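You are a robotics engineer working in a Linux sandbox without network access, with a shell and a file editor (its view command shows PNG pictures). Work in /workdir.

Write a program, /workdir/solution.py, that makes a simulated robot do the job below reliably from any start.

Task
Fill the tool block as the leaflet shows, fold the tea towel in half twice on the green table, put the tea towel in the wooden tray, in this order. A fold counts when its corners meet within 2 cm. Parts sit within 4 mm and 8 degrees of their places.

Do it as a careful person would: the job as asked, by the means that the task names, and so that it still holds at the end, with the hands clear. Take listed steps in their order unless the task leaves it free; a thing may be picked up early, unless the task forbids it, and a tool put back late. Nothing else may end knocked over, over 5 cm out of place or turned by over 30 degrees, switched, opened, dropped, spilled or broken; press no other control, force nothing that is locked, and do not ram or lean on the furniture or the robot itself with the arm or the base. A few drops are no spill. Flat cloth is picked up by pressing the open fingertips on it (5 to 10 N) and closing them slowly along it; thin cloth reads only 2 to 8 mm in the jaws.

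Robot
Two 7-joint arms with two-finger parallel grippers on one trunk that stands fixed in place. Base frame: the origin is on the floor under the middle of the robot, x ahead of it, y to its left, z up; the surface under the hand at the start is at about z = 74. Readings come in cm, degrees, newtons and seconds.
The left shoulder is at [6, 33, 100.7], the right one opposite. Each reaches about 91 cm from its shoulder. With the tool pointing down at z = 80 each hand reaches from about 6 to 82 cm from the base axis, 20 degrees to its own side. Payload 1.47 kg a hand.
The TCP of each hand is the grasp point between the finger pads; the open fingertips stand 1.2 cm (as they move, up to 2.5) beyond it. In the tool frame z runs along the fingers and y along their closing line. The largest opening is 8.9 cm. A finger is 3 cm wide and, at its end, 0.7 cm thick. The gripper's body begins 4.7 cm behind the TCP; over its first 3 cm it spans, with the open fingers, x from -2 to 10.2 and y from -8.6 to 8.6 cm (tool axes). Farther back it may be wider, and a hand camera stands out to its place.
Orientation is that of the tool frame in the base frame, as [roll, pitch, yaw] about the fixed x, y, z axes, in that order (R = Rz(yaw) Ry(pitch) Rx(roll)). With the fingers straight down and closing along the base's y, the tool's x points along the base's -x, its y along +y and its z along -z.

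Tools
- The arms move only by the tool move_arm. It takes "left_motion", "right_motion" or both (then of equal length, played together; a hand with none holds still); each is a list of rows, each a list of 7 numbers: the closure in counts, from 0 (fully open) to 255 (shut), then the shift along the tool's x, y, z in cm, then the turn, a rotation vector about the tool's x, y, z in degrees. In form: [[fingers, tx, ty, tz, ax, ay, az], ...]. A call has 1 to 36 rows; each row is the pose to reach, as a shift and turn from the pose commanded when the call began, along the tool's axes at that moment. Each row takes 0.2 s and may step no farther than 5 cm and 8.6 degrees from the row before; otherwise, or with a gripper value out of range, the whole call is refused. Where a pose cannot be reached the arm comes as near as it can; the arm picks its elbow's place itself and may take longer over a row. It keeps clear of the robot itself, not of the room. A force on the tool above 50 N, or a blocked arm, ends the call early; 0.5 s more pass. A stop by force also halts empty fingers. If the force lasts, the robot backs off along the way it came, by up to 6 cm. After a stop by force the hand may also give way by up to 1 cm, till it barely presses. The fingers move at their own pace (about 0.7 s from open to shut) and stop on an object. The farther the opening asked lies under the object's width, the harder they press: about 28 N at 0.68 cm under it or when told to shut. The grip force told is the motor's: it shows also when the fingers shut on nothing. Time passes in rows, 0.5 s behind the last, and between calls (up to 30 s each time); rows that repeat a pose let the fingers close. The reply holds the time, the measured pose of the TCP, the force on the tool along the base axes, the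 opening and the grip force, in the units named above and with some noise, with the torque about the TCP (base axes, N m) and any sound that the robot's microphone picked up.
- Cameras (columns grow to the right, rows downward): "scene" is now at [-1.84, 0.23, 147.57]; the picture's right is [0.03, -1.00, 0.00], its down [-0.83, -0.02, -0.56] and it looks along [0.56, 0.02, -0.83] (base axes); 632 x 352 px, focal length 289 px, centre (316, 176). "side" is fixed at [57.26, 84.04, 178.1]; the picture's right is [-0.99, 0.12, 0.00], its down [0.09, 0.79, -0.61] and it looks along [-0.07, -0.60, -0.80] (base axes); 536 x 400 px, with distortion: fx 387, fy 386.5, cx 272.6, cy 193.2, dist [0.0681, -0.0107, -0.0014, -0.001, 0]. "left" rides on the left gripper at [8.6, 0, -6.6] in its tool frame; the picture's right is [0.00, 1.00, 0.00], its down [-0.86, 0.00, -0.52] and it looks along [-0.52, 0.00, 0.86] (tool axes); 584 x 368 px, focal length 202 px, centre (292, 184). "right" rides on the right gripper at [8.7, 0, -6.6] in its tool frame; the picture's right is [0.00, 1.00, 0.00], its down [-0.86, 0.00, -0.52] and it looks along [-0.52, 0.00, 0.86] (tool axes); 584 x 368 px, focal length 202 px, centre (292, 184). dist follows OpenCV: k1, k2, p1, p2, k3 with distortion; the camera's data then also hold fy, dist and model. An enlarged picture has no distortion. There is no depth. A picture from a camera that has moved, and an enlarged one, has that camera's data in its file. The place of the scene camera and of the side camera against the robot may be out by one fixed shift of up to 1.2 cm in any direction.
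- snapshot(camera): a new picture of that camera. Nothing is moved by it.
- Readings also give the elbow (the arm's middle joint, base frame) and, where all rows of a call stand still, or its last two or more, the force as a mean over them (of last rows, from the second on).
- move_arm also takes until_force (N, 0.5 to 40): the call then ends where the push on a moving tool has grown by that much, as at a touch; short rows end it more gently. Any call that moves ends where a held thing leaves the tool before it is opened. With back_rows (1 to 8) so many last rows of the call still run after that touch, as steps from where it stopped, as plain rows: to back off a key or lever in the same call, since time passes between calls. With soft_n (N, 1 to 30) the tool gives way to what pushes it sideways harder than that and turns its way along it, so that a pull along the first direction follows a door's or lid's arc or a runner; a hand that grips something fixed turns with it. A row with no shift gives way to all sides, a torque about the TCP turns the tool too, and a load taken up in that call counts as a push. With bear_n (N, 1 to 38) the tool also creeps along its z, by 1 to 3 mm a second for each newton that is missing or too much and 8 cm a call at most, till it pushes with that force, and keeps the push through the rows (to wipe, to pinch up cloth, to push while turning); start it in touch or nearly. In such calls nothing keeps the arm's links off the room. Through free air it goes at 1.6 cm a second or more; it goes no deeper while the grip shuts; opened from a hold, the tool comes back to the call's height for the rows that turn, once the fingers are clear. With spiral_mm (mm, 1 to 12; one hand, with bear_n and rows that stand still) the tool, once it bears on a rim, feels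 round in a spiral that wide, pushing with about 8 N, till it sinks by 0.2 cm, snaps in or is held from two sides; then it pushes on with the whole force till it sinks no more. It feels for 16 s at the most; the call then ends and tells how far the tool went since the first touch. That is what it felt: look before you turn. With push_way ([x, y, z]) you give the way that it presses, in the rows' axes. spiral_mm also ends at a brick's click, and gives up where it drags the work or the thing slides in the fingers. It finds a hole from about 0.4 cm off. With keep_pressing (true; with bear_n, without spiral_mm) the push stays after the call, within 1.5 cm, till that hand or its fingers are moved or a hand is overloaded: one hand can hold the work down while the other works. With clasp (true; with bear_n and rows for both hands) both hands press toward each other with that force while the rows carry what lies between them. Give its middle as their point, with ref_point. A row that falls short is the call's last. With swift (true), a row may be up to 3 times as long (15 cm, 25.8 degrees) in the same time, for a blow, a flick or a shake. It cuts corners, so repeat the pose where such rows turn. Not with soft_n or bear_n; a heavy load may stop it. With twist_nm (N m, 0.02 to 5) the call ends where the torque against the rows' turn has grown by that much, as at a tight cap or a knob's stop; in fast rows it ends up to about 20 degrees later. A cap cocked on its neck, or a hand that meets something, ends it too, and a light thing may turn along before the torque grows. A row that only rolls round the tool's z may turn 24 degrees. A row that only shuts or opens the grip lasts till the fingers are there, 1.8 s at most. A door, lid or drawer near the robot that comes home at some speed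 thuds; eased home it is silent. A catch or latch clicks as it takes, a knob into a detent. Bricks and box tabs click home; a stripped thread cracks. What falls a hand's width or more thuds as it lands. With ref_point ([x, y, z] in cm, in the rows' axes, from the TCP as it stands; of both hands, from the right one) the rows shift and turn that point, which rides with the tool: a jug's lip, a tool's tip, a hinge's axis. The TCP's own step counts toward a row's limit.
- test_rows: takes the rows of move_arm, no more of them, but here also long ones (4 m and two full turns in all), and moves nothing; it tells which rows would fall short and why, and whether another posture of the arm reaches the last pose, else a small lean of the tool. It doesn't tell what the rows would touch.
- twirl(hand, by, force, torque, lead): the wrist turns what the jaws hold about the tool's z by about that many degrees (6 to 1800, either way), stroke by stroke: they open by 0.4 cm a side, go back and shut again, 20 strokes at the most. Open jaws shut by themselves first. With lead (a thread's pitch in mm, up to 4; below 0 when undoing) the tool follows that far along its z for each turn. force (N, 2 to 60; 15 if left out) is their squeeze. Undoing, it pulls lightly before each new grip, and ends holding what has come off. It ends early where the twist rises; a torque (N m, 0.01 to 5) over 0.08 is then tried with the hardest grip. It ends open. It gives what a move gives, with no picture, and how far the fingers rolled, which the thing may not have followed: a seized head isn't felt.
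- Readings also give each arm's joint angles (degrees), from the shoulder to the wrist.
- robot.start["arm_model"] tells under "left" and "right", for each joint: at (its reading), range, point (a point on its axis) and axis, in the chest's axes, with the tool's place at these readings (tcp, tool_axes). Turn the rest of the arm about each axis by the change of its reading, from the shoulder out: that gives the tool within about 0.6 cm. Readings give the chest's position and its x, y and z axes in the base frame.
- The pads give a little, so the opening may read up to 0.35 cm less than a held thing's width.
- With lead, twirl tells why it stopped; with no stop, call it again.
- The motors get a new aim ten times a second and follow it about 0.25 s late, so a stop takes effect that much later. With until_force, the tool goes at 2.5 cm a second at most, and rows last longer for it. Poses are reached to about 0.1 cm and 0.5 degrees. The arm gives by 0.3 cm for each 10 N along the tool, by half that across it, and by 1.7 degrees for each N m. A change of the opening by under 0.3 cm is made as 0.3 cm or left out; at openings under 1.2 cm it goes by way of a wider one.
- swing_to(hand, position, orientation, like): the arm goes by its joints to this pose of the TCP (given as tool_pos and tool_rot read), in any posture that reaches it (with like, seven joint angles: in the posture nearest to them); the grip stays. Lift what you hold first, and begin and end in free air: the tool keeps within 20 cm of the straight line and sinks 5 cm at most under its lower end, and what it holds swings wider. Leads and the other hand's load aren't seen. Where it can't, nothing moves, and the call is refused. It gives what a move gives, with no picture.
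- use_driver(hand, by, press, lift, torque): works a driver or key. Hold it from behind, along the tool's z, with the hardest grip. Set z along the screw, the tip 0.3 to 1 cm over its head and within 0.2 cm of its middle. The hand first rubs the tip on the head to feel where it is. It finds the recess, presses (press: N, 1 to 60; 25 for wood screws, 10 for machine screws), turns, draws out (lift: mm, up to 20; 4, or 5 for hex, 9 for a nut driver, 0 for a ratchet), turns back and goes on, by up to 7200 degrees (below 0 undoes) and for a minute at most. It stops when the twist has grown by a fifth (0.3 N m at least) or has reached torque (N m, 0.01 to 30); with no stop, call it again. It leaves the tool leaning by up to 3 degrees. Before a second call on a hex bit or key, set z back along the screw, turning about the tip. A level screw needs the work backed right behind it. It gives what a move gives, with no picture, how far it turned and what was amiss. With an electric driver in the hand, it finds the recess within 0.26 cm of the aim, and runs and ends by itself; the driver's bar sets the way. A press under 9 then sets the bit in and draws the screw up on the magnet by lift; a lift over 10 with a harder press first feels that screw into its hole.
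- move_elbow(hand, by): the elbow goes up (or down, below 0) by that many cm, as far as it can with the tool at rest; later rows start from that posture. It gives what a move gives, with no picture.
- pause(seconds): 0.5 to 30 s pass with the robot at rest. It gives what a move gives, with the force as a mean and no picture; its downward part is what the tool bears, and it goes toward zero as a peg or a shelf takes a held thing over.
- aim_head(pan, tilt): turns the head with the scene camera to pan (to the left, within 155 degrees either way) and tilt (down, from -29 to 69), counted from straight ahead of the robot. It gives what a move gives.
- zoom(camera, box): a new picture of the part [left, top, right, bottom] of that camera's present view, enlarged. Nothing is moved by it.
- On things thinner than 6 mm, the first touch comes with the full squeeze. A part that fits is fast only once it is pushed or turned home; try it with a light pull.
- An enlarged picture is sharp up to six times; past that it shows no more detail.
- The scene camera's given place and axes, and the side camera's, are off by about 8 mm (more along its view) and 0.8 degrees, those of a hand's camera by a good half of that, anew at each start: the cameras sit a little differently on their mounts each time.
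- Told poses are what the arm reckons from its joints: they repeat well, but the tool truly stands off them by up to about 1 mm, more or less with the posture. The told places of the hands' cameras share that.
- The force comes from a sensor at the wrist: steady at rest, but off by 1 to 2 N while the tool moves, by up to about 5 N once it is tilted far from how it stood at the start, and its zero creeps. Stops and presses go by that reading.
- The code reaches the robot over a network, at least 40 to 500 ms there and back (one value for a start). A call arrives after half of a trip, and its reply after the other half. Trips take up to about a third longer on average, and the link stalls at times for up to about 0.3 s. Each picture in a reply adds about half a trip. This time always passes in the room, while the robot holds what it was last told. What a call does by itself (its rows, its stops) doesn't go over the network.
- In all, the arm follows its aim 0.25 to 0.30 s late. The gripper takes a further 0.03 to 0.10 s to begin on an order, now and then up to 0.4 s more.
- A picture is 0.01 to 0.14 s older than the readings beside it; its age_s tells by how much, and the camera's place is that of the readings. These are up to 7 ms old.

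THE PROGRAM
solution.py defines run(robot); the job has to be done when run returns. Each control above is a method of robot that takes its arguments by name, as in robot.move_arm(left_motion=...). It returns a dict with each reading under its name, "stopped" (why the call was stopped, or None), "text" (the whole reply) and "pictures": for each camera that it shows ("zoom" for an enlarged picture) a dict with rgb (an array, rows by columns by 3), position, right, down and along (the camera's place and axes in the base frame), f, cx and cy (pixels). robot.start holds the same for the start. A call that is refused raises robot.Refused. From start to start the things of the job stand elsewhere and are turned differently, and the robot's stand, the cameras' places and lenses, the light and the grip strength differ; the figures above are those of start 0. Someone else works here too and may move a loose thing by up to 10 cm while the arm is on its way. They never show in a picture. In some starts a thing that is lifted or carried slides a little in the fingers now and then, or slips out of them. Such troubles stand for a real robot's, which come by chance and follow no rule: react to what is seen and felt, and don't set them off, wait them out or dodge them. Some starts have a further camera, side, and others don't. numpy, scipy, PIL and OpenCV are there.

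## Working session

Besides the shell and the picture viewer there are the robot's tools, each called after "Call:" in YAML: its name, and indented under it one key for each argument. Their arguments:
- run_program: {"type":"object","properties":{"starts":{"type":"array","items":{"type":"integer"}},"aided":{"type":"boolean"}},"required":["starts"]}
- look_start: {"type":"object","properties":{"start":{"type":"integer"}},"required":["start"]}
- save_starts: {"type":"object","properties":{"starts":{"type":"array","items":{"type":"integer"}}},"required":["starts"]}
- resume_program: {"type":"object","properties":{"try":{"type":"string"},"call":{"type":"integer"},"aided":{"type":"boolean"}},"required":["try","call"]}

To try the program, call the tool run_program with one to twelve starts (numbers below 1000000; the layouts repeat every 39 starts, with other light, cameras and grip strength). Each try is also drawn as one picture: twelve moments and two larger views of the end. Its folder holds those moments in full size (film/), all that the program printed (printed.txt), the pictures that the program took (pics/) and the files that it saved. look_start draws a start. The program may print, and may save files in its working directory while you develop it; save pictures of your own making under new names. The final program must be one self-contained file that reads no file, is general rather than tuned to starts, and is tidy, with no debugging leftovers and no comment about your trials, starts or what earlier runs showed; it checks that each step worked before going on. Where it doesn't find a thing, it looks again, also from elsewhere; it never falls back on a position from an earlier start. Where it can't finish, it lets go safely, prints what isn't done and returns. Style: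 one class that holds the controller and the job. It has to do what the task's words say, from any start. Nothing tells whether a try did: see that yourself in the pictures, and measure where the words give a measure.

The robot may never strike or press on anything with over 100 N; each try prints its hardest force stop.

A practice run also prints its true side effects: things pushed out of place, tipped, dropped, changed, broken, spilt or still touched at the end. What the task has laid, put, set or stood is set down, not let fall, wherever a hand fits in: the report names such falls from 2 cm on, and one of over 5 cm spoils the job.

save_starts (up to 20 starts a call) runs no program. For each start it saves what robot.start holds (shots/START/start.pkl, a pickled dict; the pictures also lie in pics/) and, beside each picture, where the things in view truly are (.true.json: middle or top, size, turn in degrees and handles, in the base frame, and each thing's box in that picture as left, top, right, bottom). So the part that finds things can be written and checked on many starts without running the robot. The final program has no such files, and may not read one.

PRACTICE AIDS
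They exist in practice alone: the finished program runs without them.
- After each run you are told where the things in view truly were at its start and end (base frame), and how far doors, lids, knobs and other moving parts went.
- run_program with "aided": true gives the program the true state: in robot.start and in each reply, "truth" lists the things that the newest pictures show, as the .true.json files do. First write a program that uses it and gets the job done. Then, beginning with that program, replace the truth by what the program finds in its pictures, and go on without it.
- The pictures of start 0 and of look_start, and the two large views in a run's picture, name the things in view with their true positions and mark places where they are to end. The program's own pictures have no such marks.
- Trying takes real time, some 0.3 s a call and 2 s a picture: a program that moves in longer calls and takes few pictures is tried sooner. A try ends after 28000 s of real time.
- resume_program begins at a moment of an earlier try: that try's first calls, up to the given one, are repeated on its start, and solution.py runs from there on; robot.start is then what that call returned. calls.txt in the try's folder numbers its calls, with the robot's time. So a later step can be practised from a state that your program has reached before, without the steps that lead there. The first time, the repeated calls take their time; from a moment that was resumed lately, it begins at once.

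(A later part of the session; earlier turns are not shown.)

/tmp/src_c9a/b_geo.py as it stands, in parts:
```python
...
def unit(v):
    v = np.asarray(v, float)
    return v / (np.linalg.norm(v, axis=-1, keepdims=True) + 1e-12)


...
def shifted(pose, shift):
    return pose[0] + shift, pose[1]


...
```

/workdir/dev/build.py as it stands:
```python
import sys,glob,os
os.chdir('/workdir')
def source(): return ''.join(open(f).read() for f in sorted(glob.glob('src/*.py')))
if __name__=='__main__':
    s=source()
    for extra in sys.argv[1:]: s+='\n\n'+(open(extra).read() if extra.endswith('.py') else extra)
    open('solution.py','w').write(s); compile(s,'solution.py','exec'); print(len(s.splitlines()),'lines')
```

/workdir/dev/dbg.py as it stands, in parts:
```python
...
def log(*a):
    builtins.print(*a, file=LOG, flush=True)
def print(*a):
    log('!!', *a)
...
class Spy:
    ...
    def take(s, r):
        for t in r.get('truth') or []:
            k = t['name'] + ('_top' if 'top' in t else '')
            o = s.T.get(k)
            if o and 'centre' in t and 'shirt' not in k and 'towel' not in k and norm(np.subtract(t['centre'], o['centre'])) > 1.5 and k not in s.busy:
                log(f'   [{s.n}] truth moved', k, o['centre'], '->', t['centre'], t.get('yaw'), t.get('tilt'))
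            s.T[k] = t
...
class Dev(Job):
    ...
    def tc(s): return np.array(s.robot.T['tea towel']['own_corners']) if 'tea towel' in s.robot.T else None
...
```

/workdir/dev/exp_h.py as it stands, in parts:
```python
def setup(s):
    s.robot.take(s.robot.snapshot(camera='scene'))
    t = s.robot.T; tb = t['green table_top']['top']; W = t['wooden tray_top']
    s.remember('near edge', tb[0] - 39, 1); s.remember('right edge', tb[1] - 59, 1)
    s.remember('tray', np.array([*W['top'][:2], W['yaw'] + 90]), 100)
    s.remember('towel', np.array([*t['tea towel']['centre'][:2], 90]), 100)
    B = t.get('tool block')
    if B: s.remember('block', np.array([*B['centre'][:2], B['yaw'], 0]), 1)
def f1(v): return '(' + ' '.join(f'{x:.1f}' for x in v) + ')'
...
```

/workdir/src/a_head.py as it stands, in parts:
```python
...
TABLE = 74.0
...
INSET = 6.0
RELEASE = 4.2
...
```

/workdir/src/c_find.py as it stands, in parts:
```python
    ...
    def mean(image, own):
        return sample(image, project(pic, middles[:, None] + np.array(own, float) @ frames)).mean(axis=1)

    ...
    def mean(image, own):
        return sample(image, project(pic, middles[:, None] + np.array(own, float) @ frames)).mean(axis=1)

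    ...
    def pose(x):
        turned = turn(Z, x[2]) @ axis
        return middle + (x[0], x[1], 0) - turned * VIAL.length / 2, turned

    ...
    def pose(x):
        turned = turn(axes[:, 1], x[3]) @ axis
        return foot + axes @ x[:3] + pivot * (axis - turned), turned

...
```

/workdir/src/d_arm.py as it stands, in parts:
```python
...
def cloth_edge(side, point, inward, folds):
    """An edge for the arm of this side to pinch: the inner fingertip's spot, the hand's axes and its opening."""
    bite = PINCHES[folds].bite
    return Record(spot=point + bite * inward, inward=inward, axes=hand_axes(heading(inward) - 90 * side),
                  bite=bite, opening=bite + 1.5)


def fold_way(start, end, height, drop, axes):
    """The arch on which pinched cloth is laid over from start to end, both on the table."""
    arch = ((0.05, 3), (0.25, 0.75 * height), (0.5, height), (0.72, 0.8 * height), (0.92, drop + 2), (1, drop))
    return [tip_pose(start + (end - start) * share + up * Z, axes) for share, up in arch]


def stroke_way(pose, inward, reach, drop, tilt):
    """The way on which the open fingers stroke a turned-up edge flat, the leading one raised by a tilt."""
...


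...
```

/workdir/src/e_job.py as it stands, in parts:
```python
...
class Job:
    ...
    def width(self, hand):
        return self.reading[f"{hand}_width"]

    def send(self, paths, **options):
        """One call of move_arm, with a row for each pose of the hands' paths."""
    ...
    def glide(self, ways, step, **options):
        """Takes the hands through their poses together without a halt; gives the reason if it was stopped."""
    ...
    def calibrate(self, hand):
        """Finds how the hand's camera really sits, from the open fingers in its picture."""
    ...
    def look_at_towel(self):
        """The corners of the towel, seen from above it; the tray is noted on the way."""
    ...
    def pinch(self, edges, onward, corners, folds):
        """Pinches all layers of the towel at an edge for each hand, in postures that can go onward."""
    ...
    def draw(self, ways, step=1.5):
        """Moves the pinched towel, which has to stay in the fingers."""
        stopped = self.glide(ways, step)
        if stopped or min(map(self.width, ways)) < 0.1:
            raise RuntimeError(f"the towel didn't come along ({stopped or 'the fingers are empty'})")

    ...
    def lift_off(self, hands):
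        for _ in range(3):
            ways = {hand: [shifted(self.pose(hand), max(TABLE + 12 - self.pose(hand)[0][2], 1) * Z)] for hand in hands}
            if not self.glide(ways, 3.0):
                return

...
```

```bash
cd /workdir; cat dev/dbg.py; cat dev/exp_t2.py; cat dev/exp_h.py; cat dev/resume.py; cat dev/x.sh
```

```text
# ---- development wrapper: logs to log.txt, compares with the truth in aided runs
import time, traceback, pickle, builtins
np.set_printoptions(precision=2, suppress=True, linewidth=220)
LOG = open('log.txt', 'w')
def log(*a):
    builtins.print(*a, file=LOG, flush=True)
def print(*a):
    log('!!', *a)
LEN = dict(red=15.2, blue=14.2, yellow=14.2, purple=14.8, pink=15.0)
TNAME = {c: ('little ' + n if c in TOOLS else n) for c, n in NAMES.items()}
class Spy:
    def __init__(s, robot):
        s.r, s.start, s.Refused, s.n, s.T, s.t, s.npic, s.recs = robot, robot.start, robot.Refused, 0, {}, 0, 0, []
        s.take(robot.start)
    def take(s, r):
        for t in r.get('truth') or []:
            k = t['name'] + ('_top' if 'top' in t else '')
            o = s.T.get(k)
            if o and 'centre' in t and 'shirt' not in k and 'towel' not in k and norm(np.subtract(t['centre'], o['centre'])) > 1.5 and k not in s.busy:
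                log(f'   [{s.n}] truth moved', k, o['centre'], '->', t['centre'], t.get('yaw'), t.get('tilt'))
            s.T[k] = t
    busy = ()
    def __getattr__(s, name):
        def call(**kw):
            s.n += 1
            r = getattr(s.r, name)(**kw)
            s.t = r.get('time_s', s.t); s.take(r)
            if r.get('pictures'): s.npic += 1
            if r.get('stopped') and 'as much as was asked' not in r['stopped']: log(f'   [{s.n}] stopped:', r['stopped'][:160])
            i = r['text'].lower().find('sound')
            if i >= 0: log(f'   [{s.n}]', r['text'][i:i + 100].replace('\n', ' '))
            return r
        return call
class Dev(Job):
    def say(s, *a): log(f'[{s.robot.n} p{s.robot.npic} t{s.robot.t:.0f}]', *a)
    def tr(s, colour): return s.robot.T.get(TNAME[colour])
    def err(s, colour, foot, axis):
        t = s.tr(colour)
        if not t: return ''
        return f"err {foot + axis * LEN.get(colour, 6) / 2 - t['centre']} yaw {t['yaw']} tilt {t['tilt']}"
    inhand = {}
    def send(s, paths, **o):
        r = super().send(paths, **o)
        if 'spiral_mm' in o: s.say(' SPIRAL', s.reading['text'][:200].replace('\n', ' '))
        elif 'push_way' in o: s.say(' PUSH', s.pose('left')[0] - paths['left'][0][0])
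        for h, L in s.load.items():
            t = L and s.tr(L.colour)
            if t:
                p, R = s.pose(h); c = (t['centre'] - p) @ R; o = s.inhand.get(h)
                if o and o[0] is L and norm(c - o[1]) > 0.25:
                    s.say(' SLID', L.colour, 'hand', c - o[1], 'base', R @ (c - o[1]), 'tilt', t['tilt'], f'exp {np.degrees(np.arccos((R @ L.axis)[2])):.0f}', 'w', s.width(h), 'h', f'{p[2] - TABLE:.0f}')
                    o = None
                if not o or o[0] is not L: s.inhand[h] = (L, c)
        return r
    def picture(s, hand, raw=None):
        raw = raw or s.robot.snapshot(camera=hand)['pictures'][hand]
        s.robot.recs.append(dict(n=s.robot.n, hand=hand, raw={**raw, 'rgb': cv2.imencode('.png', raw['rgb'])[1]}, reading={k: v for k, v in s.reading.items() if k not in ('pictures', 'text', 'truth', 'arm_model')},
                                 truth=dict(s.robot.T), mount=s.mount[hand], load=pickle.dumps(s.load), seen=pickle.dumps(s.seen), seated=set(s.seated)))
        return super().picture(hand, raw)
    def look_round(s):
        super().look_round()
        s.say('mounts', s.mount['left'], s.mount['right'], 'missing', s.missing())
        for c in KIND:
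            if c in s.seen and s.tr(c) and norm((s.where(c)[0] + s.where(c)[1] * LEN.get(c, 6) / 2 - s.tr(c)['centre'])) > 0.6: s.say('survey', c, s.err(c, *s.where(c)))
    def pick(s, plan):
        s.robot.busy = ()
        s.say('pick', plan.colour, plan.hand, 'aside' * plan.aside, f'yaw {plan.yaw:.0f} lean {plan.lean} open {plan.opening:.1f}')
        super().pick(plan)
    def note_parts(s, pic, expected=None, **k):
        m = s.missing(); r = super().note_parts(pic, expected, **k)
        if r: s.robot.busy = (TNAME[expected],); s.say(' hover', s.err(expected, *s.where(expected)))
        for c in (m - s.missing()) & KIND.keys():
            if s.failures[c]: s.say(' refound', c, *(['in hole'] if c in s.seated else [*s.where(c), s.err(c, *s.where(c))]))
        return r
    def measure_load(s, pic, hand):
        L = s.load[hand]; f = L.foot
        super().measure_load(pic, hand)
        p, R = s.pose(hand)
        s.say(' load', L.foot - f, s.err(L.colour, p + R @ L.foot, R @ L.axis))
    def note_block(s, pic, hand):
        r = super().note_block(pic, hand); t = s.robot.T.get('tool block')
        if s.load[hand] and (not r or not t or norm((s.where('block')[:2] - t['centre'][:2])) > 0.12): s.say(' block', r, s.where('block') - [*t['centre'][:2], t['yaw'], 0] if t else s.where('block'))
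        return r
    def let_go(s, hand, opening):
        L = s.load[hand]; p, R = s.pose(hand)
        if L: s.say(' let go at', p + R @ L.foot - (s.seat(L.colour) if not L.aside else 0))
        super().let_go(hand, opening)
    def insert(s, hand, way):
        c = s.load[hand].colour; super().insert(hand, way); t = s.robot.T.get('tool block')
        if c in s.seated: s.say(' seated', s.err(c, s.seat(c), Z), f"dyaw {wrap(s.tr(c)['yaw'] - t['yaw'], 180):.0f}" if t and c in TOOLS else '')
    def look_from(s, *a):
        if s.seated or s.failures: s.say(' look', a[0], np.array(a[1:]).round(), s.missing())
        return super().look_from(*a)
    def swing(s, hand, pose, posture):
        super().swing(hand, pose, posture); s.say(' swing', hand, np.degrees(s.joints(hand)[0] - posture).round())
    def tc(s): return np.array(s.robot.T['tea towel']['own_corners']) if 'tea towel' in s.robot.T else None
    def look_at_towel(s):
        c = super().look_at_towel(); t = s.tc(); n = folds_of(c, 9)
        msg = f'towel folds {n} sides {np.linalg.norm(c - np.roll(c, -1, axis=0), axis=1).round(1)}'
        if t is not None:
            if n == 0: msg += f' err {(c - t)[:, :2].ravel().round(1)}'
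            elif n == 1: msg += f' err {(c - t)[[0, 3], :2].ravel().round(1)} miss {t[1] - t[0]} {t[2] - t[3]}'
            W = s.robot.T['wooden tray_top']
            if n == 2:
                F = turn(Z, wrap(W['yaw'] + 90, 180) - 90) if norm(t[0] - W['top']) < 15 and t[0][2] > 74.45 else np.eye(3)
                msg += f' miss {(t[1] - t[0]) @ F} {(t[2] - t[0]) @ F} {(t[3] - t[0]) @ F} MAX {max(norm(a - b) for a in t for b in t):.2f}'
            if n == 2: msg += f" tray err {wrap(s.where('tray') - [*W['top'][:2], W['yaw'] + 90], 180).round(1)} off {((s.robot.T['tea towel']['centre'] - np.array(W['top'])) @ turn(Z, W['yaw'] + 90))[:2].round(1)}"
        s.say(msg); return c
    def load_share(s, hand, edge, rest):
        r = super().load_share(hand, edge, rest); s.shares = getattr(s, 'shares', []) + [round(float(r), 2)]; return r
    def pinch(s, edges, *a):
        s.shares = []
        try: super().pinch(edges, *a)
        finally: s.say(' pinch', s.shares, [s.width(h) for h in edges])
    def draw(s, ways, step=1.5):
        t = s.tc(); super().draw(ways, step)
        if t is not None and len(ways) == 2 and len(ways['right']) == 1: s.say(' drawn', (s.tc() - t)[[0, 3], :2].ravel(), f"{s.pose('right')[0][0] - s.p0:.1f}")
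    def draw_aside(s, c, f): s.say(' aside', f, round(s.lack_of_room(c, f), 1)); super().draw_aside(c, f)
    def fold_lengthwise(s, c): s.p0 = c[1][0] - 4.6; super().fold_lengthwise(c)
def run(robot):
    job = Dev(Spy(robot)); t0 = time.time()
    try:
        MAIN(job)
    except Exception:
        log(traceback.format_exc())
    job.say('END', f'real {time.time() - t0:.0f}', 'cpu', round(time.process_time()))
    pickle.dump(job.robot.recs, open('recs.pkl', 'wb'))
def MAIN(job): job.run()
def MAIN(s):
    for h in HANDS: s.calibrate(h)
    for h in HANDS: s.note_furniture(s.picture(h, s.robot.start['pictures'][h]), h)
    t = s.robot.T; tb = t['green table_top']['top']; B = t['tool block']; W = t['wooden tray_top']
    s.remember('near edge', tb[0] - 39, .1); s.remember('right edge', tb[1] - 59, .1); s.remember('block', np.array([*B['centre'][:2], B['yaw'], 0]), 1)
    if 'tray' not in s.seen: s.remember('tray', np.array([*W['top'][:2], W['yaw'] + 90]), 100)
    if 'towel' not in s.seen: s.remember('towel', np.array([*t['tea towel']['centre'][:2], 90]), 100)
    s.put_towel_away()
def setup(s):
    s.robot.take(s.robot.snapshot(camera='scene'))
    t = s.robot.T; tb = t['green table_top']['top']; W = t['wooden tray_top']
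    s.remember('near edge', tb[0] - 39, 1); s.remember('right edge', tb[1] - 59, 1)
    s.remember('tray', np.array([*W['top'][:2], W['yaw'] + 90]), 100)
    s.remember('towel', np.array([*t['tea towel']['centre'][:2], 90]), 100)
    B = t.get('tool block')
    if B: s.remember('block', np.array([*B['centre'][:2], B['yaw'], 0]), 1)
def f1(v): return '(' + ' '.join(f'{x:.1f}' for x in v) + ')'
def spread(s, tag):
    t = s.tc(); p, R = s.pose('right'); F = turn(Z, heading(R[:, 1]))
    log(tag, f"w {s.width('right')} h {p[2] - 2.5 - TABLE:.1f} yaw {heading(R[:, 1]):.0f}", f1((t[0] - p * (1, 1, 0) - TABLE * Z) @ F), '|', *[f1((q - t[0]) @ F) for q in t[1:]], f'MAX {max(norm(a - b) for a in t for b in t):.2f}')
def own(s, tag):
    r = s.robot.snapshot(camera='right'); s.robot.take(r); cv2.imwrite(f'z_{tag}.png', r['pictures']['right']['rgb'][..., ::-1]); spread(s, tag)
def far_edge(s, corners, at=.47):
    sides = np.roll(corners, -1, axis=0) - corners
    first = np.argmax((sides @ (X + Y) > 0) * np.linalg.norm(sides, axis=1))
    inward, point = np.cross(Z, unit(sides[first])), corners[first] + at * sides[first]
    return cloth_edge(-1, point, inward), 2 * (corners.mean(axis=0) - point) @ inward


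def sheet(tags):
    ims = [cv2.imread(f'z_{k}.png')[:300, 92:492] for k in tags]; ims += [ims[0] * 0] * (-len(ims) % 4)
    cv2.imwrite('sheet.png', cv2.resize(np.vstack([np.hstack(ims[i:i + 4]) for i in range(0, len(ims), 4)]), None, fx=.75, fy=.75, interpolation=cv2.INTER_AREA))
def left_edge(s, c, inset):
    nr, fr, fl, nl = c; inward = -unit(nl + fl - nr - fr); away = np.cross(Z, inward)
    point = (nl + fl) / 2 + (inset - 7.2) * away
    return cloth_edge(-1, point, inward), 2 * (c.mean(axis=0) - point) @ inward, (c.mean(axis=0) - point) @ away

MODEL = {'left': {'at': [76.05, -22.1, -65.59, 118.24, -21.04, 72.41, -161.21], 'range': [[-175.0, 175.0], [-116.0, 118.0], [-175.0, 175.0], [-3.0, 181.0], [-175.0, 175.0], [-95.0, 178.0], [-175.0, 175.0]], 'point': [[6.0, 33.0, 0.0], [6.0, 33.0, 0.0], [3.34, 43.7, 27.15], [8.47, 42.9, 27.96], [42.35, 34.33, 24.53], [42.35, 34.33, 24.53], [49.55, 31.88, 14.84]], 'axis': [[0.0, 0.0, -1.0], [0.9705, 0.2411, 0.0], [0.0907, -0.3651, -0.9265], [0.1978, 0.9184, -0.3426], [-0.9028, 0.3068, 0.3015], [0.3217, 0.9468, -0.0002], [-0.0007, 0.0005, 1.0]], 'slides': [False, False, False, False, False, False, False], 'tcp': [49.56, 31.87, -0.14], 'tool_axes': [[-1.0, -0.0004, -0.0007], [-0.0004, 1.0, -0.0005], [0.0007, -0.0005, -1.0]]}, 'right': {'at': [60.46, -21.44, -21.35, 116.56, -7.68, 83.6, -138.74], 'range': [[-175.0, 175.0], [-116.0, 118.0], [-175.0, 175.0], [-3.0, 181.0], [-175.0, 175.0], [-95.0, 178.0], [-175.0, 175.0]], 'point': [[6.0, -33.0, 0.0], [6.0, -33.0, 0.0], [0.72, -42.32, 27.27], [4.63, -39.3, 29.06], [31.51, -17.03, 32.86], [31.51, -17.03, 32.86], [37.22, -12.01, 23.16]], 'axis': [[0.0, 0.0, 1.0], [-0.87, 0.4931, 0.0], [-0.1802, -0.318, 0.9308], [-0.6432, 0.754, 0.133], [0.7462, 0.6563, -0.1118], [-0.6604, 0.7509,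 0.0003], [-0.0005, 0.0, -1.0]], 'slides': [False, False, False, False, False, False, False], 'tcp': [37.21, -12.01, 8.18], 'tool_axes': [[-1.0, -0.0012, 0.0005], [-0.0012, 1.0, 0.0], [-0.0005, 0.0, -1.0]]}}
CHEST = [-0.0, -0.0, 100.7]
_run = run
def run(robot):
    st = robot.start
    st.setdefault('arm_model', MODEL); st.setdefault('chest position', CHEST)
    st['pictures'] = dict(st.get('pictures') or {})
    for h in HANDS:
        if h not in st['pictures']:
            r = robot.snapshot(camera=h); st['pictures'][h] = r['pictures'][h]
            if r.get('truth'): st['truth'] = list(st.get('truth') or []) + r['truth']
    _run(robot)
#!/bin/bash
python dev/build.py dev/dbg.py dev/exp_h.py dev/exp_$1.py "V=dict($2)" dev/resume.py >/dev/null
```

```bash
cd /workdir; ls runs/049_start15658 runs/049_start15658/pics | head -80; cat runs/049_start15658/log.txt; cut -c1-200 runs/049_start15658/calls.txt | head -60
```

```text
runs/049_start15658:
calls.txt
film
film.png
log.txt
pics
printed.txt
recs.pkl
solution.py

runs/049_start15658/pics:
000_left.json
000_left.png
000_right.json
000_right.png
000_scene.json
000_scene.png
000_side.json
000_side.png
002_zoom.json
002_zoom.png
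004_zoom.json
004_zoom.png
009_right.json
009_right.png
013_right.json
013_right.png
031_right.json
031_right.png
033_right.json
033_right.png
048_right.json
048_right.png
050_right.json
050_right.png
052_right.json
052_right.png
055_right.json
055_right.png
067_right.json
067_right.png
073_right.json
073_right.png
080_right.json
080_right.png
087_right.json
087_right.png
[8 p3 t10] towel folds 0 sides [28.  39.5 28.  39.8] err [-0.3  0.3 -0.5  0.6 -0.3 -0.1 -0.3 -0.2]
[14 p4 t28]  pinch [] [0.24, 0.24]
[15 p4 t30]  drawn [ 6.  -0.1  5.8 -0.1] 8.3
[23 p5 t53] towel folds 1 sides [13.8 40.3 14.  39.8] err [-0.3  0.5 -0.2  0. ] miss [0.2 0.6 0.7] [ 0.1 -0.2  0.2]
[28 p6 t64]  pinch [0.44] [0.68]
[35 p7 t83] towel folds 2 sides [12.5 22.3 14.3 23.1] miss [0.2 0.6 0.2] [-0.2 -4.2  0. ] [-0.4 -0.9  1.2] MAX 4.82 tray err [-0.2 -0.1  0.1] off [  1.3 -26.8]
!! Trying again: the towel lies askew.
[37 p8 t85] towel folds 2 sides [12.5 22.1 14.3 23.1] miss [0.2 0.6 0.2] [-0.2 -4.2  0. ] [-0.4 -0.9  1.2] MAX 4.82 tray err [-0.2 -0.1  0.1] off [  1.3 -26.8]
!! Trying again: the towel lies askew.
[39 p9 t87] towel folds 2 sides [12.5 22.  14.1 23.1] miss [0.2 0.6 0.2] [-0.2 -4.2  0. ] [-0.4 -0.9  1.2] MAX 4.82 tray err [-0.2 -0.1  0.1] off [  1.3 -26.8]
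   [45] stopped: stopped in row 3 (right hand): the held thing left the tool; the commanded pose is now the measured one
[49 p10 t107]  swing right [-1.  0.  0.  0.  0. -0. -0.]
[51 p11 t109] towel folds 2 sides [21.5 14.2 23.4 11.8] miss [0.6 0.1 0.2] [-3.8 -1.7  0. ] [-1.1  0.   1. ] MAX 4.76 tray err [-0.4 -0.1  0.1] off [ -1.2 -21.8]
[53 p11 t118]  swing right [ 2.  2. -0.  0. -1. -1.  2.]
[58 p12 t130]  pinch [0.37] [1.48]
[66 p14 t150] towel folds 2 sides [21.2 14.1 22.4 10.6] miss [2.31 0.03 0.1 ] [ 2.71 -4.8   0.  ] [ 1.56 -0.37  0.6 ] MAX 5.52 tray err [-0.4  0.1  0.1] off [-0.3 -0.2]
[66 p14 t150] END real 447 cpu 7
1 0.9 s move_arm
2 1.1 s zoom
3 2.4 s move_arm
4 2.6 s zoom
5 6.3 s move_arm
6 7.9 s move_arm
7 10.1 s move_arm
8 10.3 s snapshot
9 15.3 s move_arm
10 19.3 s move_arm
11 19.5 s snapshot
12 21.4 s move_arm
13 23.6 s move_arm
14 27.6 s move_arm
15 30.1 s move_arm
16 35.5 s move_arm
17 38.3 s move_arm
18 41.5 s move_arm
19 43.0 s move_arm
20 46.9 s move_arm
21 48.2 s move_arm
22 52.8 s move_arm
23 53.0 s snapshot
24 56.0 s move_arm
25 56.2 s snapshot
26 58.1 s move_arm
27 60.4 s move_arm
28 64.3 s move_arm
29 71.7 s move_arm
30 73.7 s move_arm
31 77.1 s move_arm
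32 78.7 s move_arm
33 80.0 s move_arm
34 82.7 s move_arm
35 82.8 s snapshot
36 84.6 s move_arm
37 84.8 s snapshot
38 86.6 s move_arm
39 86.8 s snapshot
40 89.4 s move_arm
41 89.6 s snapshot
42 91.7 s move_arm
43 93.9 s move_arm
44 97.7 s move_arm
45 98.9 s move_arm
46 100.3 s move_arm
47 101.9 s move_arm
48 104.3 s move_arm
49 106.9 s swing_to
50 108.7 s move_arm
51 108.9 s snapshot
52 111.4 s move_arm
53 118.0 s swing_to
54 120.7 s move_arm
55 120.9 s snapshot
56 122.8 s move_arm
57 124.9 s move_arm
58 129.7 s move_arm
59 131.7 s move_arm
60 131.8 s snapshot
```

```bash
cd /workdir; grep -n "^def " src/d_arm.py src/c_find.py src/b_geo.py | cut -c1-140; sed -n '/^def fingertip/,$p' src/d_arm.py
```

```text
src/d_arm.py:5:def arm_chain(start, hand):
src/d_arm.py:14:def forward(arm, joints):
src/d_arm.py:27:def jacobian(tcp, points, axes):
src/d_arm.py:32:def inverse(arm, joints, pose, rounds):
src/d_arm.py:47:def ease(arm, path):
src/d_arm.py:55:def follow(arm, joints, poses):
src/d_arm.py:68:def postures(arm, poses):
src/d_arm.py:78:def link_points(arm, joints):
src/d_arm.py:88:def dense(poses, step, degrees):
src/d_arm.py:92:def clearance(clouds, bodies, enough=3.0):
src/d_arm.py:105:def hand_clearance(poses, width, bodies, load=None):
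src/d_arm.py:118:def part_points(colour, foot, axis):
src/d_arm.py:124:def grip_width(colour, own_axis):
src/d_arm.py:129:def load_of(colour, pose, foot, axis):
src/d_arm.py:143:def pose_for(load, foot, axes):
src/d_arm.py:148:def grasp_pose(colour, foot, axis, yaw, lean):
src/d_arm.py:158:def hover_pose(colour, grasp):
src/d_arm.py:164:def grasp_angles(colour, axis, outward):
src/d_arm.py:175:def tip_pose(tip, axes, opening=0.0):
src/d_arm.py:180:def pinch_pose(edge, opening, step):
src/d_arm.py:188:def cloth_edge(side, point, inward, folds):
src/d_arm.py:195:def fold_way(start, end, height, drop, axes):
src/d_arm.py:201:def stroke_way(pose, inward, reach, drop, tilt):
src/d_arm.py:209:def closed_edge(corners):
src/d_arm.py:216:def tray_way(edge, corners, tray):
src/d_arm.py:224:def free_routes(start, goal, width, bodies, load=None):
src/d_arm.py:245:def split_route(route, distance):
src/d_arm.py:254:def viewpoints():
src/d_arm.py:262:def perch(pose):
src/c_find.py:5:def find_table(pic):
src/c_find.py:17:def match_rim(pic, colour, inner, outer, pose, stages):
src/c_find.py:37:def leaflet_points():
src/c_find.py:42:def find_leaflet(pic, near_edge):
src/c_find.py:61:def search_block(pic, allowed):
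src/c_find.py:86:def fit_block(pic, pose, reaches=(0.6, 0.3, 0.12, 0.06)):
src/c_find.py:114:def search_tray(pic, block):
src/c_find.py:126:def tray_corners(pose):
src/c_find.py:130:def fit_tray(pic, pose, reach):
src/c_find.py:138:def towel_points(pic, allowed, height=0.1):
src/c_find.py:150:def find_towel(pic, allowed):
src/c_find.py:159:def towel_corners(pic, allowed, height):
src/c_find.py:181:def outline_of(corners, grow):
src/c_find.py:187:def towel_lies_at(pic, corners, tolerance):
src/c_find.py:194:def edge_is_lifted(pic, edge):
src/c_find.py:203:def folds_of(corners, tolerance):
src/c_find.py:210:def find_tool(pic, colour, allowed):
src/c_find.py:243:def standing_vials(pic, match, ground, middles):
src/c_find.py:260:def facing(pic, middles, axes):
src/c_find.py:267:def lying_vials(pic, match, ground, middles):
src/c_find.py:284:def vial_surface(pic, foot, axis, places, spread):
src/c_find.py:291:def neck_contrast(pic, foot, axis):
src/c_find.py:297:def vial_colour(pic, foot, axis):
src/c_find.py:307:def fit_vial(pic, colour, foot, axis):
src/c_find.py:321:def fit_lying_vial(pic, colour, foot, axis):
src/c_find.py:330:def find_vials(pic, allowed, ground, fallen):
src/c_find.py:359:def shows_bare_table(pic, colour, foot, axis):
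src/c_find.py:366:def shows_part(pic, colour, foot, axis):
src/c_find.py:374:def find_again(pic, colour, foot, axis):
src/c_find.py:381:def part_outline(eye, colour, foot, axis):
src/c_find.py:389:def fit_part(pic, colour, foot, axis, axes, spread, reaches=(0.5, 0.25, 0.12, 0.06)):
src/b_geo.py:5:def unit(v):
src/b_geo.py:10:def norm(v):
src/b_geo.py:14:def turn(axis, degrees):
src/b_geo.py:18:def turn_between(a, b):
src/b_geo.py:23:def heading(v):
src/b_geo.py:27:def wrap(angle, period=360):
src/b_geo.py:31:def hand_axes(yaw, lean=0.0):
src/b_geo.py:36:def shifted(pose, shift):
src/b_geo.py:40:def between(a, b, step, degrees, count=None):
src/b_geo.py:48:def place(pose, own):
src/b_geo.py:53:def within_footprint(pose, size, points, margin=0.0):
src/b_geo.py:58:def box_corners(size):
src/b_geo.py:62:def solid(centre, axes, half, margin=0.0, round_=False):
src/b_geo.py:68:def distance_to(body, points):
src/b_geo.py:77:def frame_along(axis):
src/b_geo.py:83:def part_solids(colour, foot, frame, margin=0.0):
src/b_geo.py:94:def fingertip(width):
src/b_geo.py:100:def hand_pieces(width):
src/b_geo.py:128:def finger_outline(width):
src/b_geo.py:141:def arc_outline(centre, frame, radius, angles, bulge=0.0):
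src/b_geo.py:148:def cylinder_outline(eye, foot, axis, radius, length, sides, ends=(0.0, 0.0), span=70):
src/b_geo.py:165:def develop(raw, eye, mount, balance=None):
src/b_geo.py:189:def project(pic, points):
src/b_geo.py:194:def sample(image, pixels):
src/b_geo.py:203:def colour_map(pic, name):
src/b_geo.py:217:def silhouette(pic, points, grow=0.0):
src/b_geo.py:229:def covered(pic, clouds, grow):
src/b_geo.py:237:def top_view(pic, image, height):
src/b_geo.py:244:def blobs(mask, least_area):
src/b_geo.py:251:def bounding_box(points):
src/b_geo.py:257:def outline_pixels(pic, outline):
src/b_geo.py:267:def fit_outline(pic, model, start, spread, reaches, inside, prior=None):
src/b_geo.py:305:def fit_mount(pic, hand_pose, width):
```

```bash
cd /workdir; sed -n 172,223p src/d_arm.py; sed -n 136,209p src/c_find.py; python - <<'E'
import cv2,numpy as np
d='runs/049_start15658/pics/'
e='runs/049_start15650/pics/'
import glob
print(sorted(glob.glob(e+'*right.png')))
ims=[cv2.imread(d+f'{n}_right.png') for n in ('031','033','048')]+[cv2.imread(f) for f in sorted(glob.glob(e+'*right.png'))[3:6]]
cv2.imwrite('view/a.png',np.vstack([np.hstack(ims[:3]),np.hstack(ims[3:])]))
E
```

```text
    return [(heading(axis) + aside, lean) for aside, lean in pairs]


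def tip_pose(tip, axes, opening=0.0):
    """The hand's pose that has the middle between its fingertips at this place."""
    return tip - axes[:, 2] * fingertip(opening), axes


def pinch_pose(edge, opening, step):
    """The hand's pose at an edge of the cloth, with its inner fingertip so much higher than the outer."""
    gap = max(opening, 1.2)
    tilt = np.clip(np.arcsin(step / (gap + 0.7)), 0, 0.26)
    tip = edge.spot - edge.inward * gap / 2 + Z * (gap / 2 + 0.7) * np.sin(tilt)
    return tip_pose(tip, turn(np.cross(edge.inward, Z), np.degrees(tilt)) @ edge.axes, gap)


def cloth_edge(side, point, inward, folds):
    """An edge for the arm of this side to pinch: the inner fingertip's spot, the hand's axes and its opening."""
    bite = PINCHES[folds].bite
    return Record(spot=point + bite * inward, inward=inward, axes=hand_axes(heading(inward) - 90 * side),
                  bite=bite, opening=bite + 1.5)


def fold_way(start, end, height, drop, axes):
    """The arch on which pinched cloth is laid over from start to end, both on the table."""
    arch = ((0.05, 3), (0.25, 0.75 * height), (0.5, height), (0.72, 0.8 * height), (0.92, drop + 2), (1, drop))
    return [tip_pose(start + (end - start) * share + up * Z, axes) for share, up in arch]


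def stroke_way(pose, inward, reach, drop, tilt):
    """The way on which the open fingers stroke a turned-up edge flat, the leading one raised by a tilt."""
    start = pose[0] + pose[1][:, 2] * fingertip(RELEASE) - drop * Z
    raised, axes = start + Z * (RELEASE / 2 + 0.7) * np.sin(np.radians(tilt)), turn(np.cross(inward, Z), tilt) @ pose[1]
    return [tip_pose(start + 0.5 * inward, pose[1], RELEASE),
            *(tip_pose(raised + way * inward, axes, RELEASE) for way in (2.5, reach))]


def closed_edge(corners):
    """The ends of the twice folded towel's closed long edge, which faces away from the robot or to its right."""
    sides = np.roll(corners, -1, axis=0) - corners
    first = np.argmax((sides @ (X + Y) > 0) * np.linalg.norm(sides, axis=1))
    return corners[first], corners[first] + sides[first]


def tray_way(edge, corners, tray):
    """The way on which the folded towel is drawn by its closed edge over the rim and into the tray."""
    onward = turn(Z, wrap(tray[2], 180)) @ -Y
    spin = turn(Z, heading(onward) - heading(-edge.inward))
    end = place(tray, (0, 0, 0)) + spin @ (edge.spot - corners.mean(axis=0)) + 0.7 * onward
    return [tip_pose(edge.spot + (end - edge.spot) * share + up * Z, spin @ edge.axes) for share, up in CROSSING]




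def towel_points(pic, allowed, height=0.1):
    """The cells of GRID that the towel covers, known by its pale ground and red stripes."""
    stripes = top_view(pic, colour_map(pic, "stripe") * pic.free, height)
    cloth = (top_view(pic, colour_map(pic, "paper") * pic.free, height) + stripes > 0.5) & allowed(GRID)
    cloth = ndimage.binary_opening(ndimage.binary_fill_holes(ndimage.binary_closing(cloth)), iterations=7)
    for points in blobs(cloth, 150):
        cells = tuple(np.round((points - GRID[0, 0]) / CELL).astype(int).T)
        if 0.06 < stripes[cells].mean() < 0.7:
            return points
    return None


def find_towel(pic, allowed):
    """The pose of the open towel, and how far what is seen of it falls short of its size."""
    points = towel_points(pic, allowed)
    if points is None:
        return None, 0
    pose, *size = bounding_box(points)
    return pose, 1 + abs(size - TOWEL_SIZE).sum()


def towel_corners(pic, allowed, height):
    """The corners of the towel's outline (near right, far right, far left, near left), if all of it shows."""
    points = towel_points(pic, allowed, height)
    if points is None:
        return None
    pose = bounding_box(points)[0]
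    pose[2] = wrap(pose[2], 90)
    own = (points - pose[:2]) @ turn(Z, pose[2])[:2, :2]
    half, corners = abs(own).max(axis=0), []
    for signs in ((-1, -1), (1, -1), (1, 1), (-1, 1)):
        out = own * signs
        corner = half
        for _ in range(3):
            beside = [abs(out[:, 1 - k] - corner[1 - k] + 2.2) < 0.6 for k in range(2)]
            if not all(map(np.any, beside)):
                return None
            corner = np.array([out[beside[k], k].max() for k in range(2)])
        corners.append(np.r_[corner * signs, 0])
    corners = place(pose, corners)
    return corners if (sample(pic.free, project(pic, outline_of(corners, 0.8))) > 0.99).mean() > 0.93 else None


def outline_of(corners, grow):
    """Points along the sides of a level quadrangle that is grown by so much."""
    grown = corners + grow * sum(unit(corners - np.roll(corners, k, axis=0)) for k in (-1, 1))
    return np.concatenate([np.linspace(a, b, 20, endpoint=False) for a, b in zip(grown, np.roll(grown, -1, axis=0))])


def towel_lies_at(pic, corners, tolerance):
    """Whether the picture shows no bare table within these corners of the towel."""
    inner = project(pic, outline_of(corners, -tolerance))
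    shown = sample(pic.free, inner) > 0.99
    return (sample(colour_map(pic, "green"), inner)[shown] > 0.5).sum() <= 0.12 * shown.sum()


def edge_is_lifted(pic, edge):
    """Whether the picture shows no cloth left lying where a pinched edge has been."""
    along = np.cross(edge.inward, Z)
    pixels = project(pic, [edge.spot + (inside - edge.bite) * edge.inward + aside * along
                           for inside, aside in product((1.2, 1.6, 2.0), np.arange(0, 5, 0.5))])
    bare = sample(colour_map(pic, "green") + colour_map(pic, "wood"), pixels)[sample(pic.free, pixels) > 0.99]
    return (bare > 0.5).sum() >= 0.45 * len(bare)


def folds_of(corners, tolerance):
    """How often a towel with this outline is folded; None if its corners don't meet."""
    sides = np.linalg.norm(corners - np.roll(corners, -1, axis=0), axis=1)
    misses = abs(np.roll(sides, int(sides[0] < sides[1])) - np.tile(FOLDED_SIZES, 2)).max(axis=1)
    return int(misses.argmin()) if misses.min() < tolerance else None


['runs/049_start15650/pics/000_right.png', 'runs/049_start15650/pics/010_right.png', 'runs/049_start15650/pics/019_right.png', 'runs/049_start15650/pics/036_right.png', 'runs/049_start15650/pics/039_right.png', 'runs/049_start15650/pics/053_right.png', 'runs/049_start15650/pics/055_right.png', 'runs/049_start15650/pics/065_right.png', 'runs/049_start15650/pics/071_right.png', 'runs/049_start15650/pics/077_right.png', 'runs/049_start15650/pics/085_right.png', 'runs/049_start15650/pics/090_right.png', 'runs/049_start15650/pics/099_right.png', 'runs/049_start15650/pics/104_right.png', 'runs/049_start15650/pics/115_right.png', 'runs/049_start15650/pics/122_right.png', 'runs/049_start15650/pics/124_right.png', 'runs/049_start15650/pics/126_right.png', 'runs/049_start15650/pics/128_right.png',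 'runs/049_start15650/pics/131_right.png', 'runs/049_start15650/pics/133_right.png', 'runs/049_start15650/pics/135_right.png', 'runs/049_start15650/pics/137_right.png']
```

View /workdir/view/a.png

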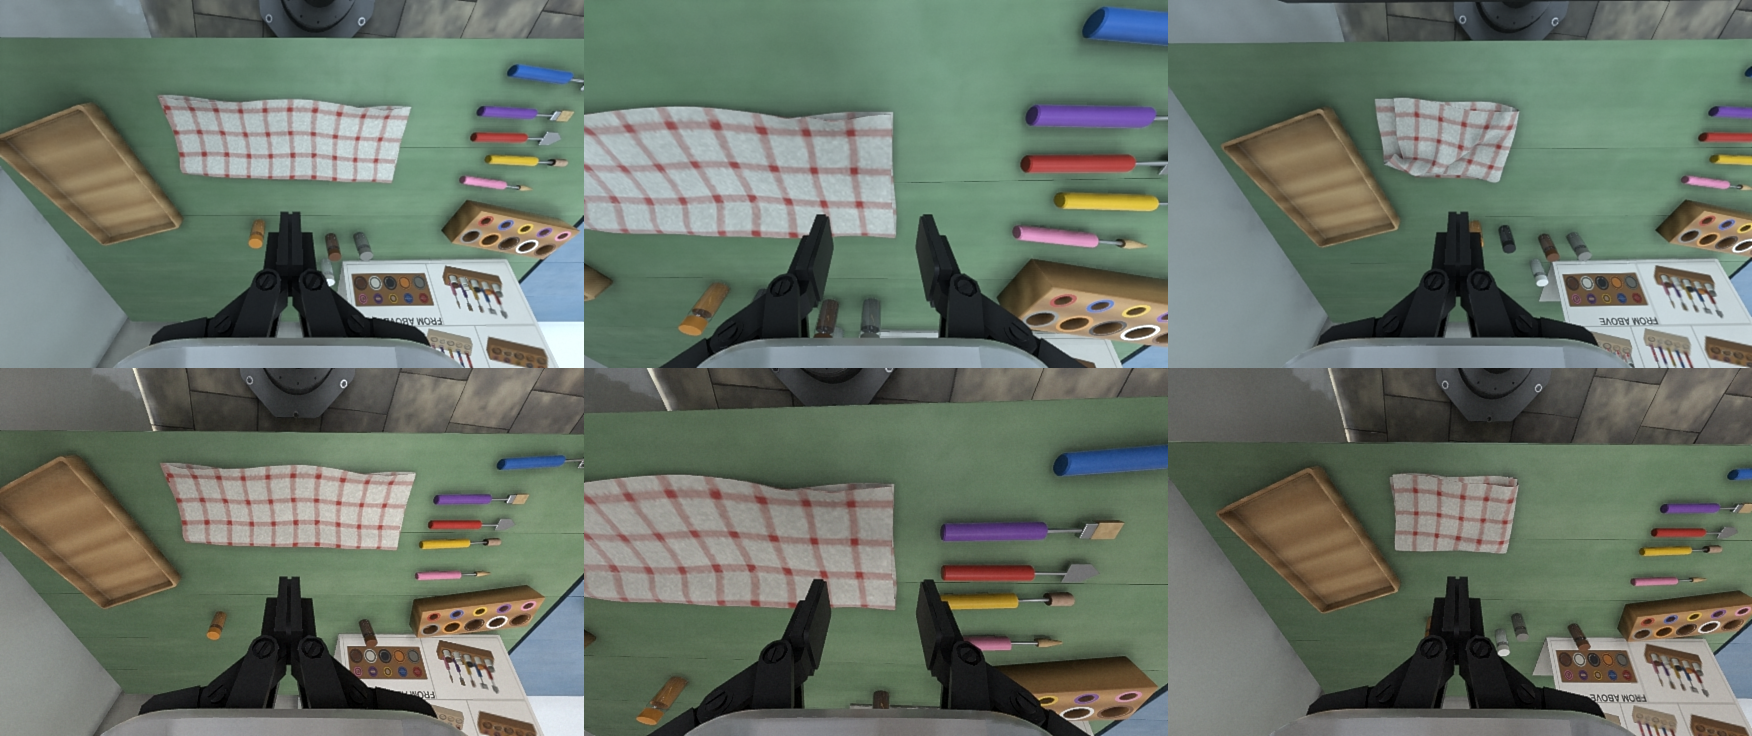

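```bash
cd /workdir; cat > dev/exp_f.py <<'E'
def MAIN(s):
    setup(s); s.calibrate('right')
    c = s.look_at_towel()
    tags = []
    def shot(tag):
        r = s.robot.zoom(camera='side', box=BOX); s.robot.take(r)
        cv2.imwrite(f'z_{tag}.png', cv2.resize(r['pictures']['zoom']['rgb'][..., ::-1], (440, 330))); tags.append(tag)
        t = s.tc(); log(tag, f"w {s.width('right')}", f1(s.pose('right')[0]), *[f1(q - TABLE * Z) for q in t])
    side = s.robot.snapshot(camera='side')['pictures']['side']
    d = c.mean(axis=0) + 4 * Z - side['position']; u = side['cx'] + side['f'] * (d @ side['right']) / (d @ side['along']); v = side['cy'] + side['f'] * (d @ side['down']) / (d @ side['along'])
    BOX = [int(u - 60), int(v - 45), int(u + 60), int(v + 45)]
    near_right, far_right, far_left, near_left = c
    inward = unit(near_right - near_left); away = np.cross(Z, inward)
    edge = cloth_edge(-1, near_left + INSET * away, inward, 1)
    end = near_right + (INSET + 0.2) * away - (edge.bite - 0.1) * inward
    way = fold_way(edge.spot - 0.5 * inward, end, 15, 2.0, edge.axes)
    stroked = stroke_way(way[-1], inward, 7, 0.5, 0)[-1]
    shot('0')
    s.pinch({"right": edge}, {"right": [*way, stroked, shifted(stroked, 8 * Z)]}, c, 1); shot('p')
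    for i, w in enumerate(way): s.draw({'right': [w]}); shot(f'w{i}')
    s.opening['right'] = np.linspace(1.5, RELEASE, 5); s.send({'right': [s.pose('right')] * 5}); shot('open')
    for i, w in enumerate(stroke_way(s.pose('right'), inward, 7, .5, 0)): s.glide({'right': [w]}, .7); shot(f's{i}')
    s.lift_off(['right']); s.look_at_towel()
    ims = [cv2.imread(f'z_{k}.png') for k in tags]; ims += [ims[0] * 0] * (-len(ims) % 4)
    cv2.imwrite('sheet.png', np.vstack([np.hstack(ims[i:i + 4]) for i in range(0, len(ims), 4)]))
E
sh dev/x.sh f ""; cat dev/last.sh
```

```text
#!/bin/bash
d=$(ls -d runs/* | tail -1); echo $d; sed -E 's/ +/ /g; s/\[ /[/g; s/ \]/]/g;s/([ (\[-])0\./\1./g' $d/log.txt | cut -c1-170; cp $d/sheet.png view/a.png 2>/dev/null
```

Call:
resume_program:
  try: "049_start15658"
  call: 22
  aided: true

```text
start 15658: the program ran to its end; ended at 101 s after 40 calls; force stops 0; side effects: none; picture: runs/050_start15658/film.png
truly, at the start (base frame, cm): tool block middle [56.0, 37.7, 76.0], turned 77.0 degrees; little spade middle [35.4, 29.0, 74.7], turned 179.0 degrees; little rake middle [26.1, 29.4, 74.7], turned 173.0 degrees; little tamper middle [39.7, 33.1, 74.7], turned 177.0 degrees; little brush middle [31.4, 27.9, 74.7], turned 177.0 degrees; little dibber middle [44.8, 30.7, 74.7], turned 171.0 degrees; gravel vial middle [59.6, 6.3, 77.0], turned -90.0 degrees; sand vial middle [55.7, -17.0, 77.0], turned 14.0 degrees; charcoal vial middle [57.1, -10.1, 77.0], turned 66.0 degrees; chalk vial middle [69.0, -0.8, 77.0], turned -44.0 degrees; bark vial middle [59.9, -0.4, 77.0], turned -65.0 degrees; tea towel middle [37.8, -9.8, 74.1], its own corners [[23.0, -30.3, 74.1], [51.2, -30.4, 74.1], [51.9, 9.8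, 74.1], [23.8, 10.0, 74.1]], 100% lying open; green table top [61.5, -5.0, 74.0], turned 90.0 degrees; wooden tray top [45.0, -46.7, 74.5], turned 107.0 degrees; wooden tray middle [45.0, -46.7, 75.4], turned -73.0 degrees
truly, at the end (base frame, cm): tool block middle [56.0, 37.7, 76.0], turned 77.0 degrees; little spade middle [35.4, 29.0, 74.7], turned 179.0 degrees; little rake middle [26.1, 29.4, 74.7], turned 173.0 degrees; little tamper middle [39.7, 33.1, 74.7], turned 177.0 degrees; little brush middle [31.4, 27.9, 74.7], turned 177.0 degrees; little dibber middle [44.8, 30.7, 74.7], turned 171.0 degrees; gravel vial middle [59.6, 6.3, 77.0], turned -90.0 degrees; sand vial middle [55.7, -17.0, 77.0], turned 14.0 degrees; charcoal vial middle [57.1, -10.1, 77.0], turned 66.0 degrees; chalk vial middle [69.0, -0.8, 77.0], turned -44.0 degrees; bark vial middle [59.9, -0.4, 77.0], turned -65.0 degrees; tea towel middle [36.0, -21.3, 74.6], its own corners [[29.0, -29.5, 74.1], [29.2, -28.8, 74.3], [29.4, -33.2, 74.1], [29.0, -30.0, 75.3]], 28% lying open; green table top [61.5, -5.0, 74.0], turned 90.0 degrees; wooden tray top [45.0, -46.7, 74.5], turned 107.0 degrees; folded yellow t-shirt middle [46.5, 71.8, 77.1], turned -89.0 degrees; folded yellow t-shirt middle [46.8, 72.2, 75.0], turned -91.0 degrees
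```

```bash
cd /workdir; bash dev/last.sh
```

```text
runs/050_start15658
[6 p3 t59] towel folds 1 sides [14. 40.3 14. 39.8] err [-.2 .5 -.2 -.] miss [.2 .6 .7] [.1 -.2 .2]
0 w .0 (33.0 -10.2 101.1) (28.9 -30.7 .1) (29.1 -30.1 .8) (30.6 9.4 .3) (30.5 9.6 .1)
[13 p6 t71] pinch [.12] [.72]
p w .72 (36.3 6.5 76.6) (29.2 -29.4 .1) (29.4 -28.8 .8) (31.3 8.4 1.3) (31.7 8.6 .6)
w0 w .68 (36.0 4.0 79.1) (29.2 -29.4 .1) (29.4 -28.8 .8) (31.1 6.1 3.9) (31.4 6.5 3.4)
w1 w .68 (35.9 -2.3 87.6) (29.1 -29.4 .1) (29.4 -28.8 .8) (30.7 -.5 12.2) (30.9 -.1 11.7)
w2 w .68 (35.6 -10.4 91.4) (29.1 -29.4 .1) (29.4 -28.7 .8) (30.1 -9.3 15.7) (30.3 -8.7 15.3)
w3 w .68 (35.3 -17.4 88.4) (29.1 -29.4 .1) (29.4 -28.7 .8) (29.8 -16.5 12.6) (30.0 -15.8 12.2)
w4 w .68 (35.1 -24.0 80.4) (29.1 -29.4 .1) (29.3 -28.8 .3) (29.5 -23.1 4.8) (29.8 -22.4 4.3)
w5 w .68 (35.0 -26.5 78.5) (29.0 -29.5 .1) (29.2 -28.8 .3) (29.7 -25.0 3.0) (29.9 -24.6 2.3)
open w 4.2 (35.0 -26.5 78.5) (29.0 -29.5 .1) (29.2 -28.8 .3) (29.1 -26.2 1.5) (29.2 -27.5 2.2)
s0 w 4.2 (35.0 -27.0 77.9) (29.0 -29.5 .1) (29.2 -28.8 .3) (29.1 -26.2 1.5) (29.2 -27.5 2.2)
s1 w 4.2 (34.9 -29.0 78.0) (29.0 -29.5 .1) (29.2 -28.8 .3) (29.0 -28.2 1.7) (29.6 -29.6 1.9)
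s2 w 4.2 (34.8 -33.5 78.0) (29.0 -29.5 .1) (29.2 -28.8 .3) (29.4 -33.2 .1) (29.0 -30.0 1.3)
[38 p18 t101] towel folds 2 sides [12.4 22.3 14.5 22.6] miss [.2 .7 .2] [.4 -3.7 .] [. -.5 1.2] MAX 4.41 tray err [. . .] off [1.2 -26.9]
[38 p18 t101] END real 191 cpu 3
```

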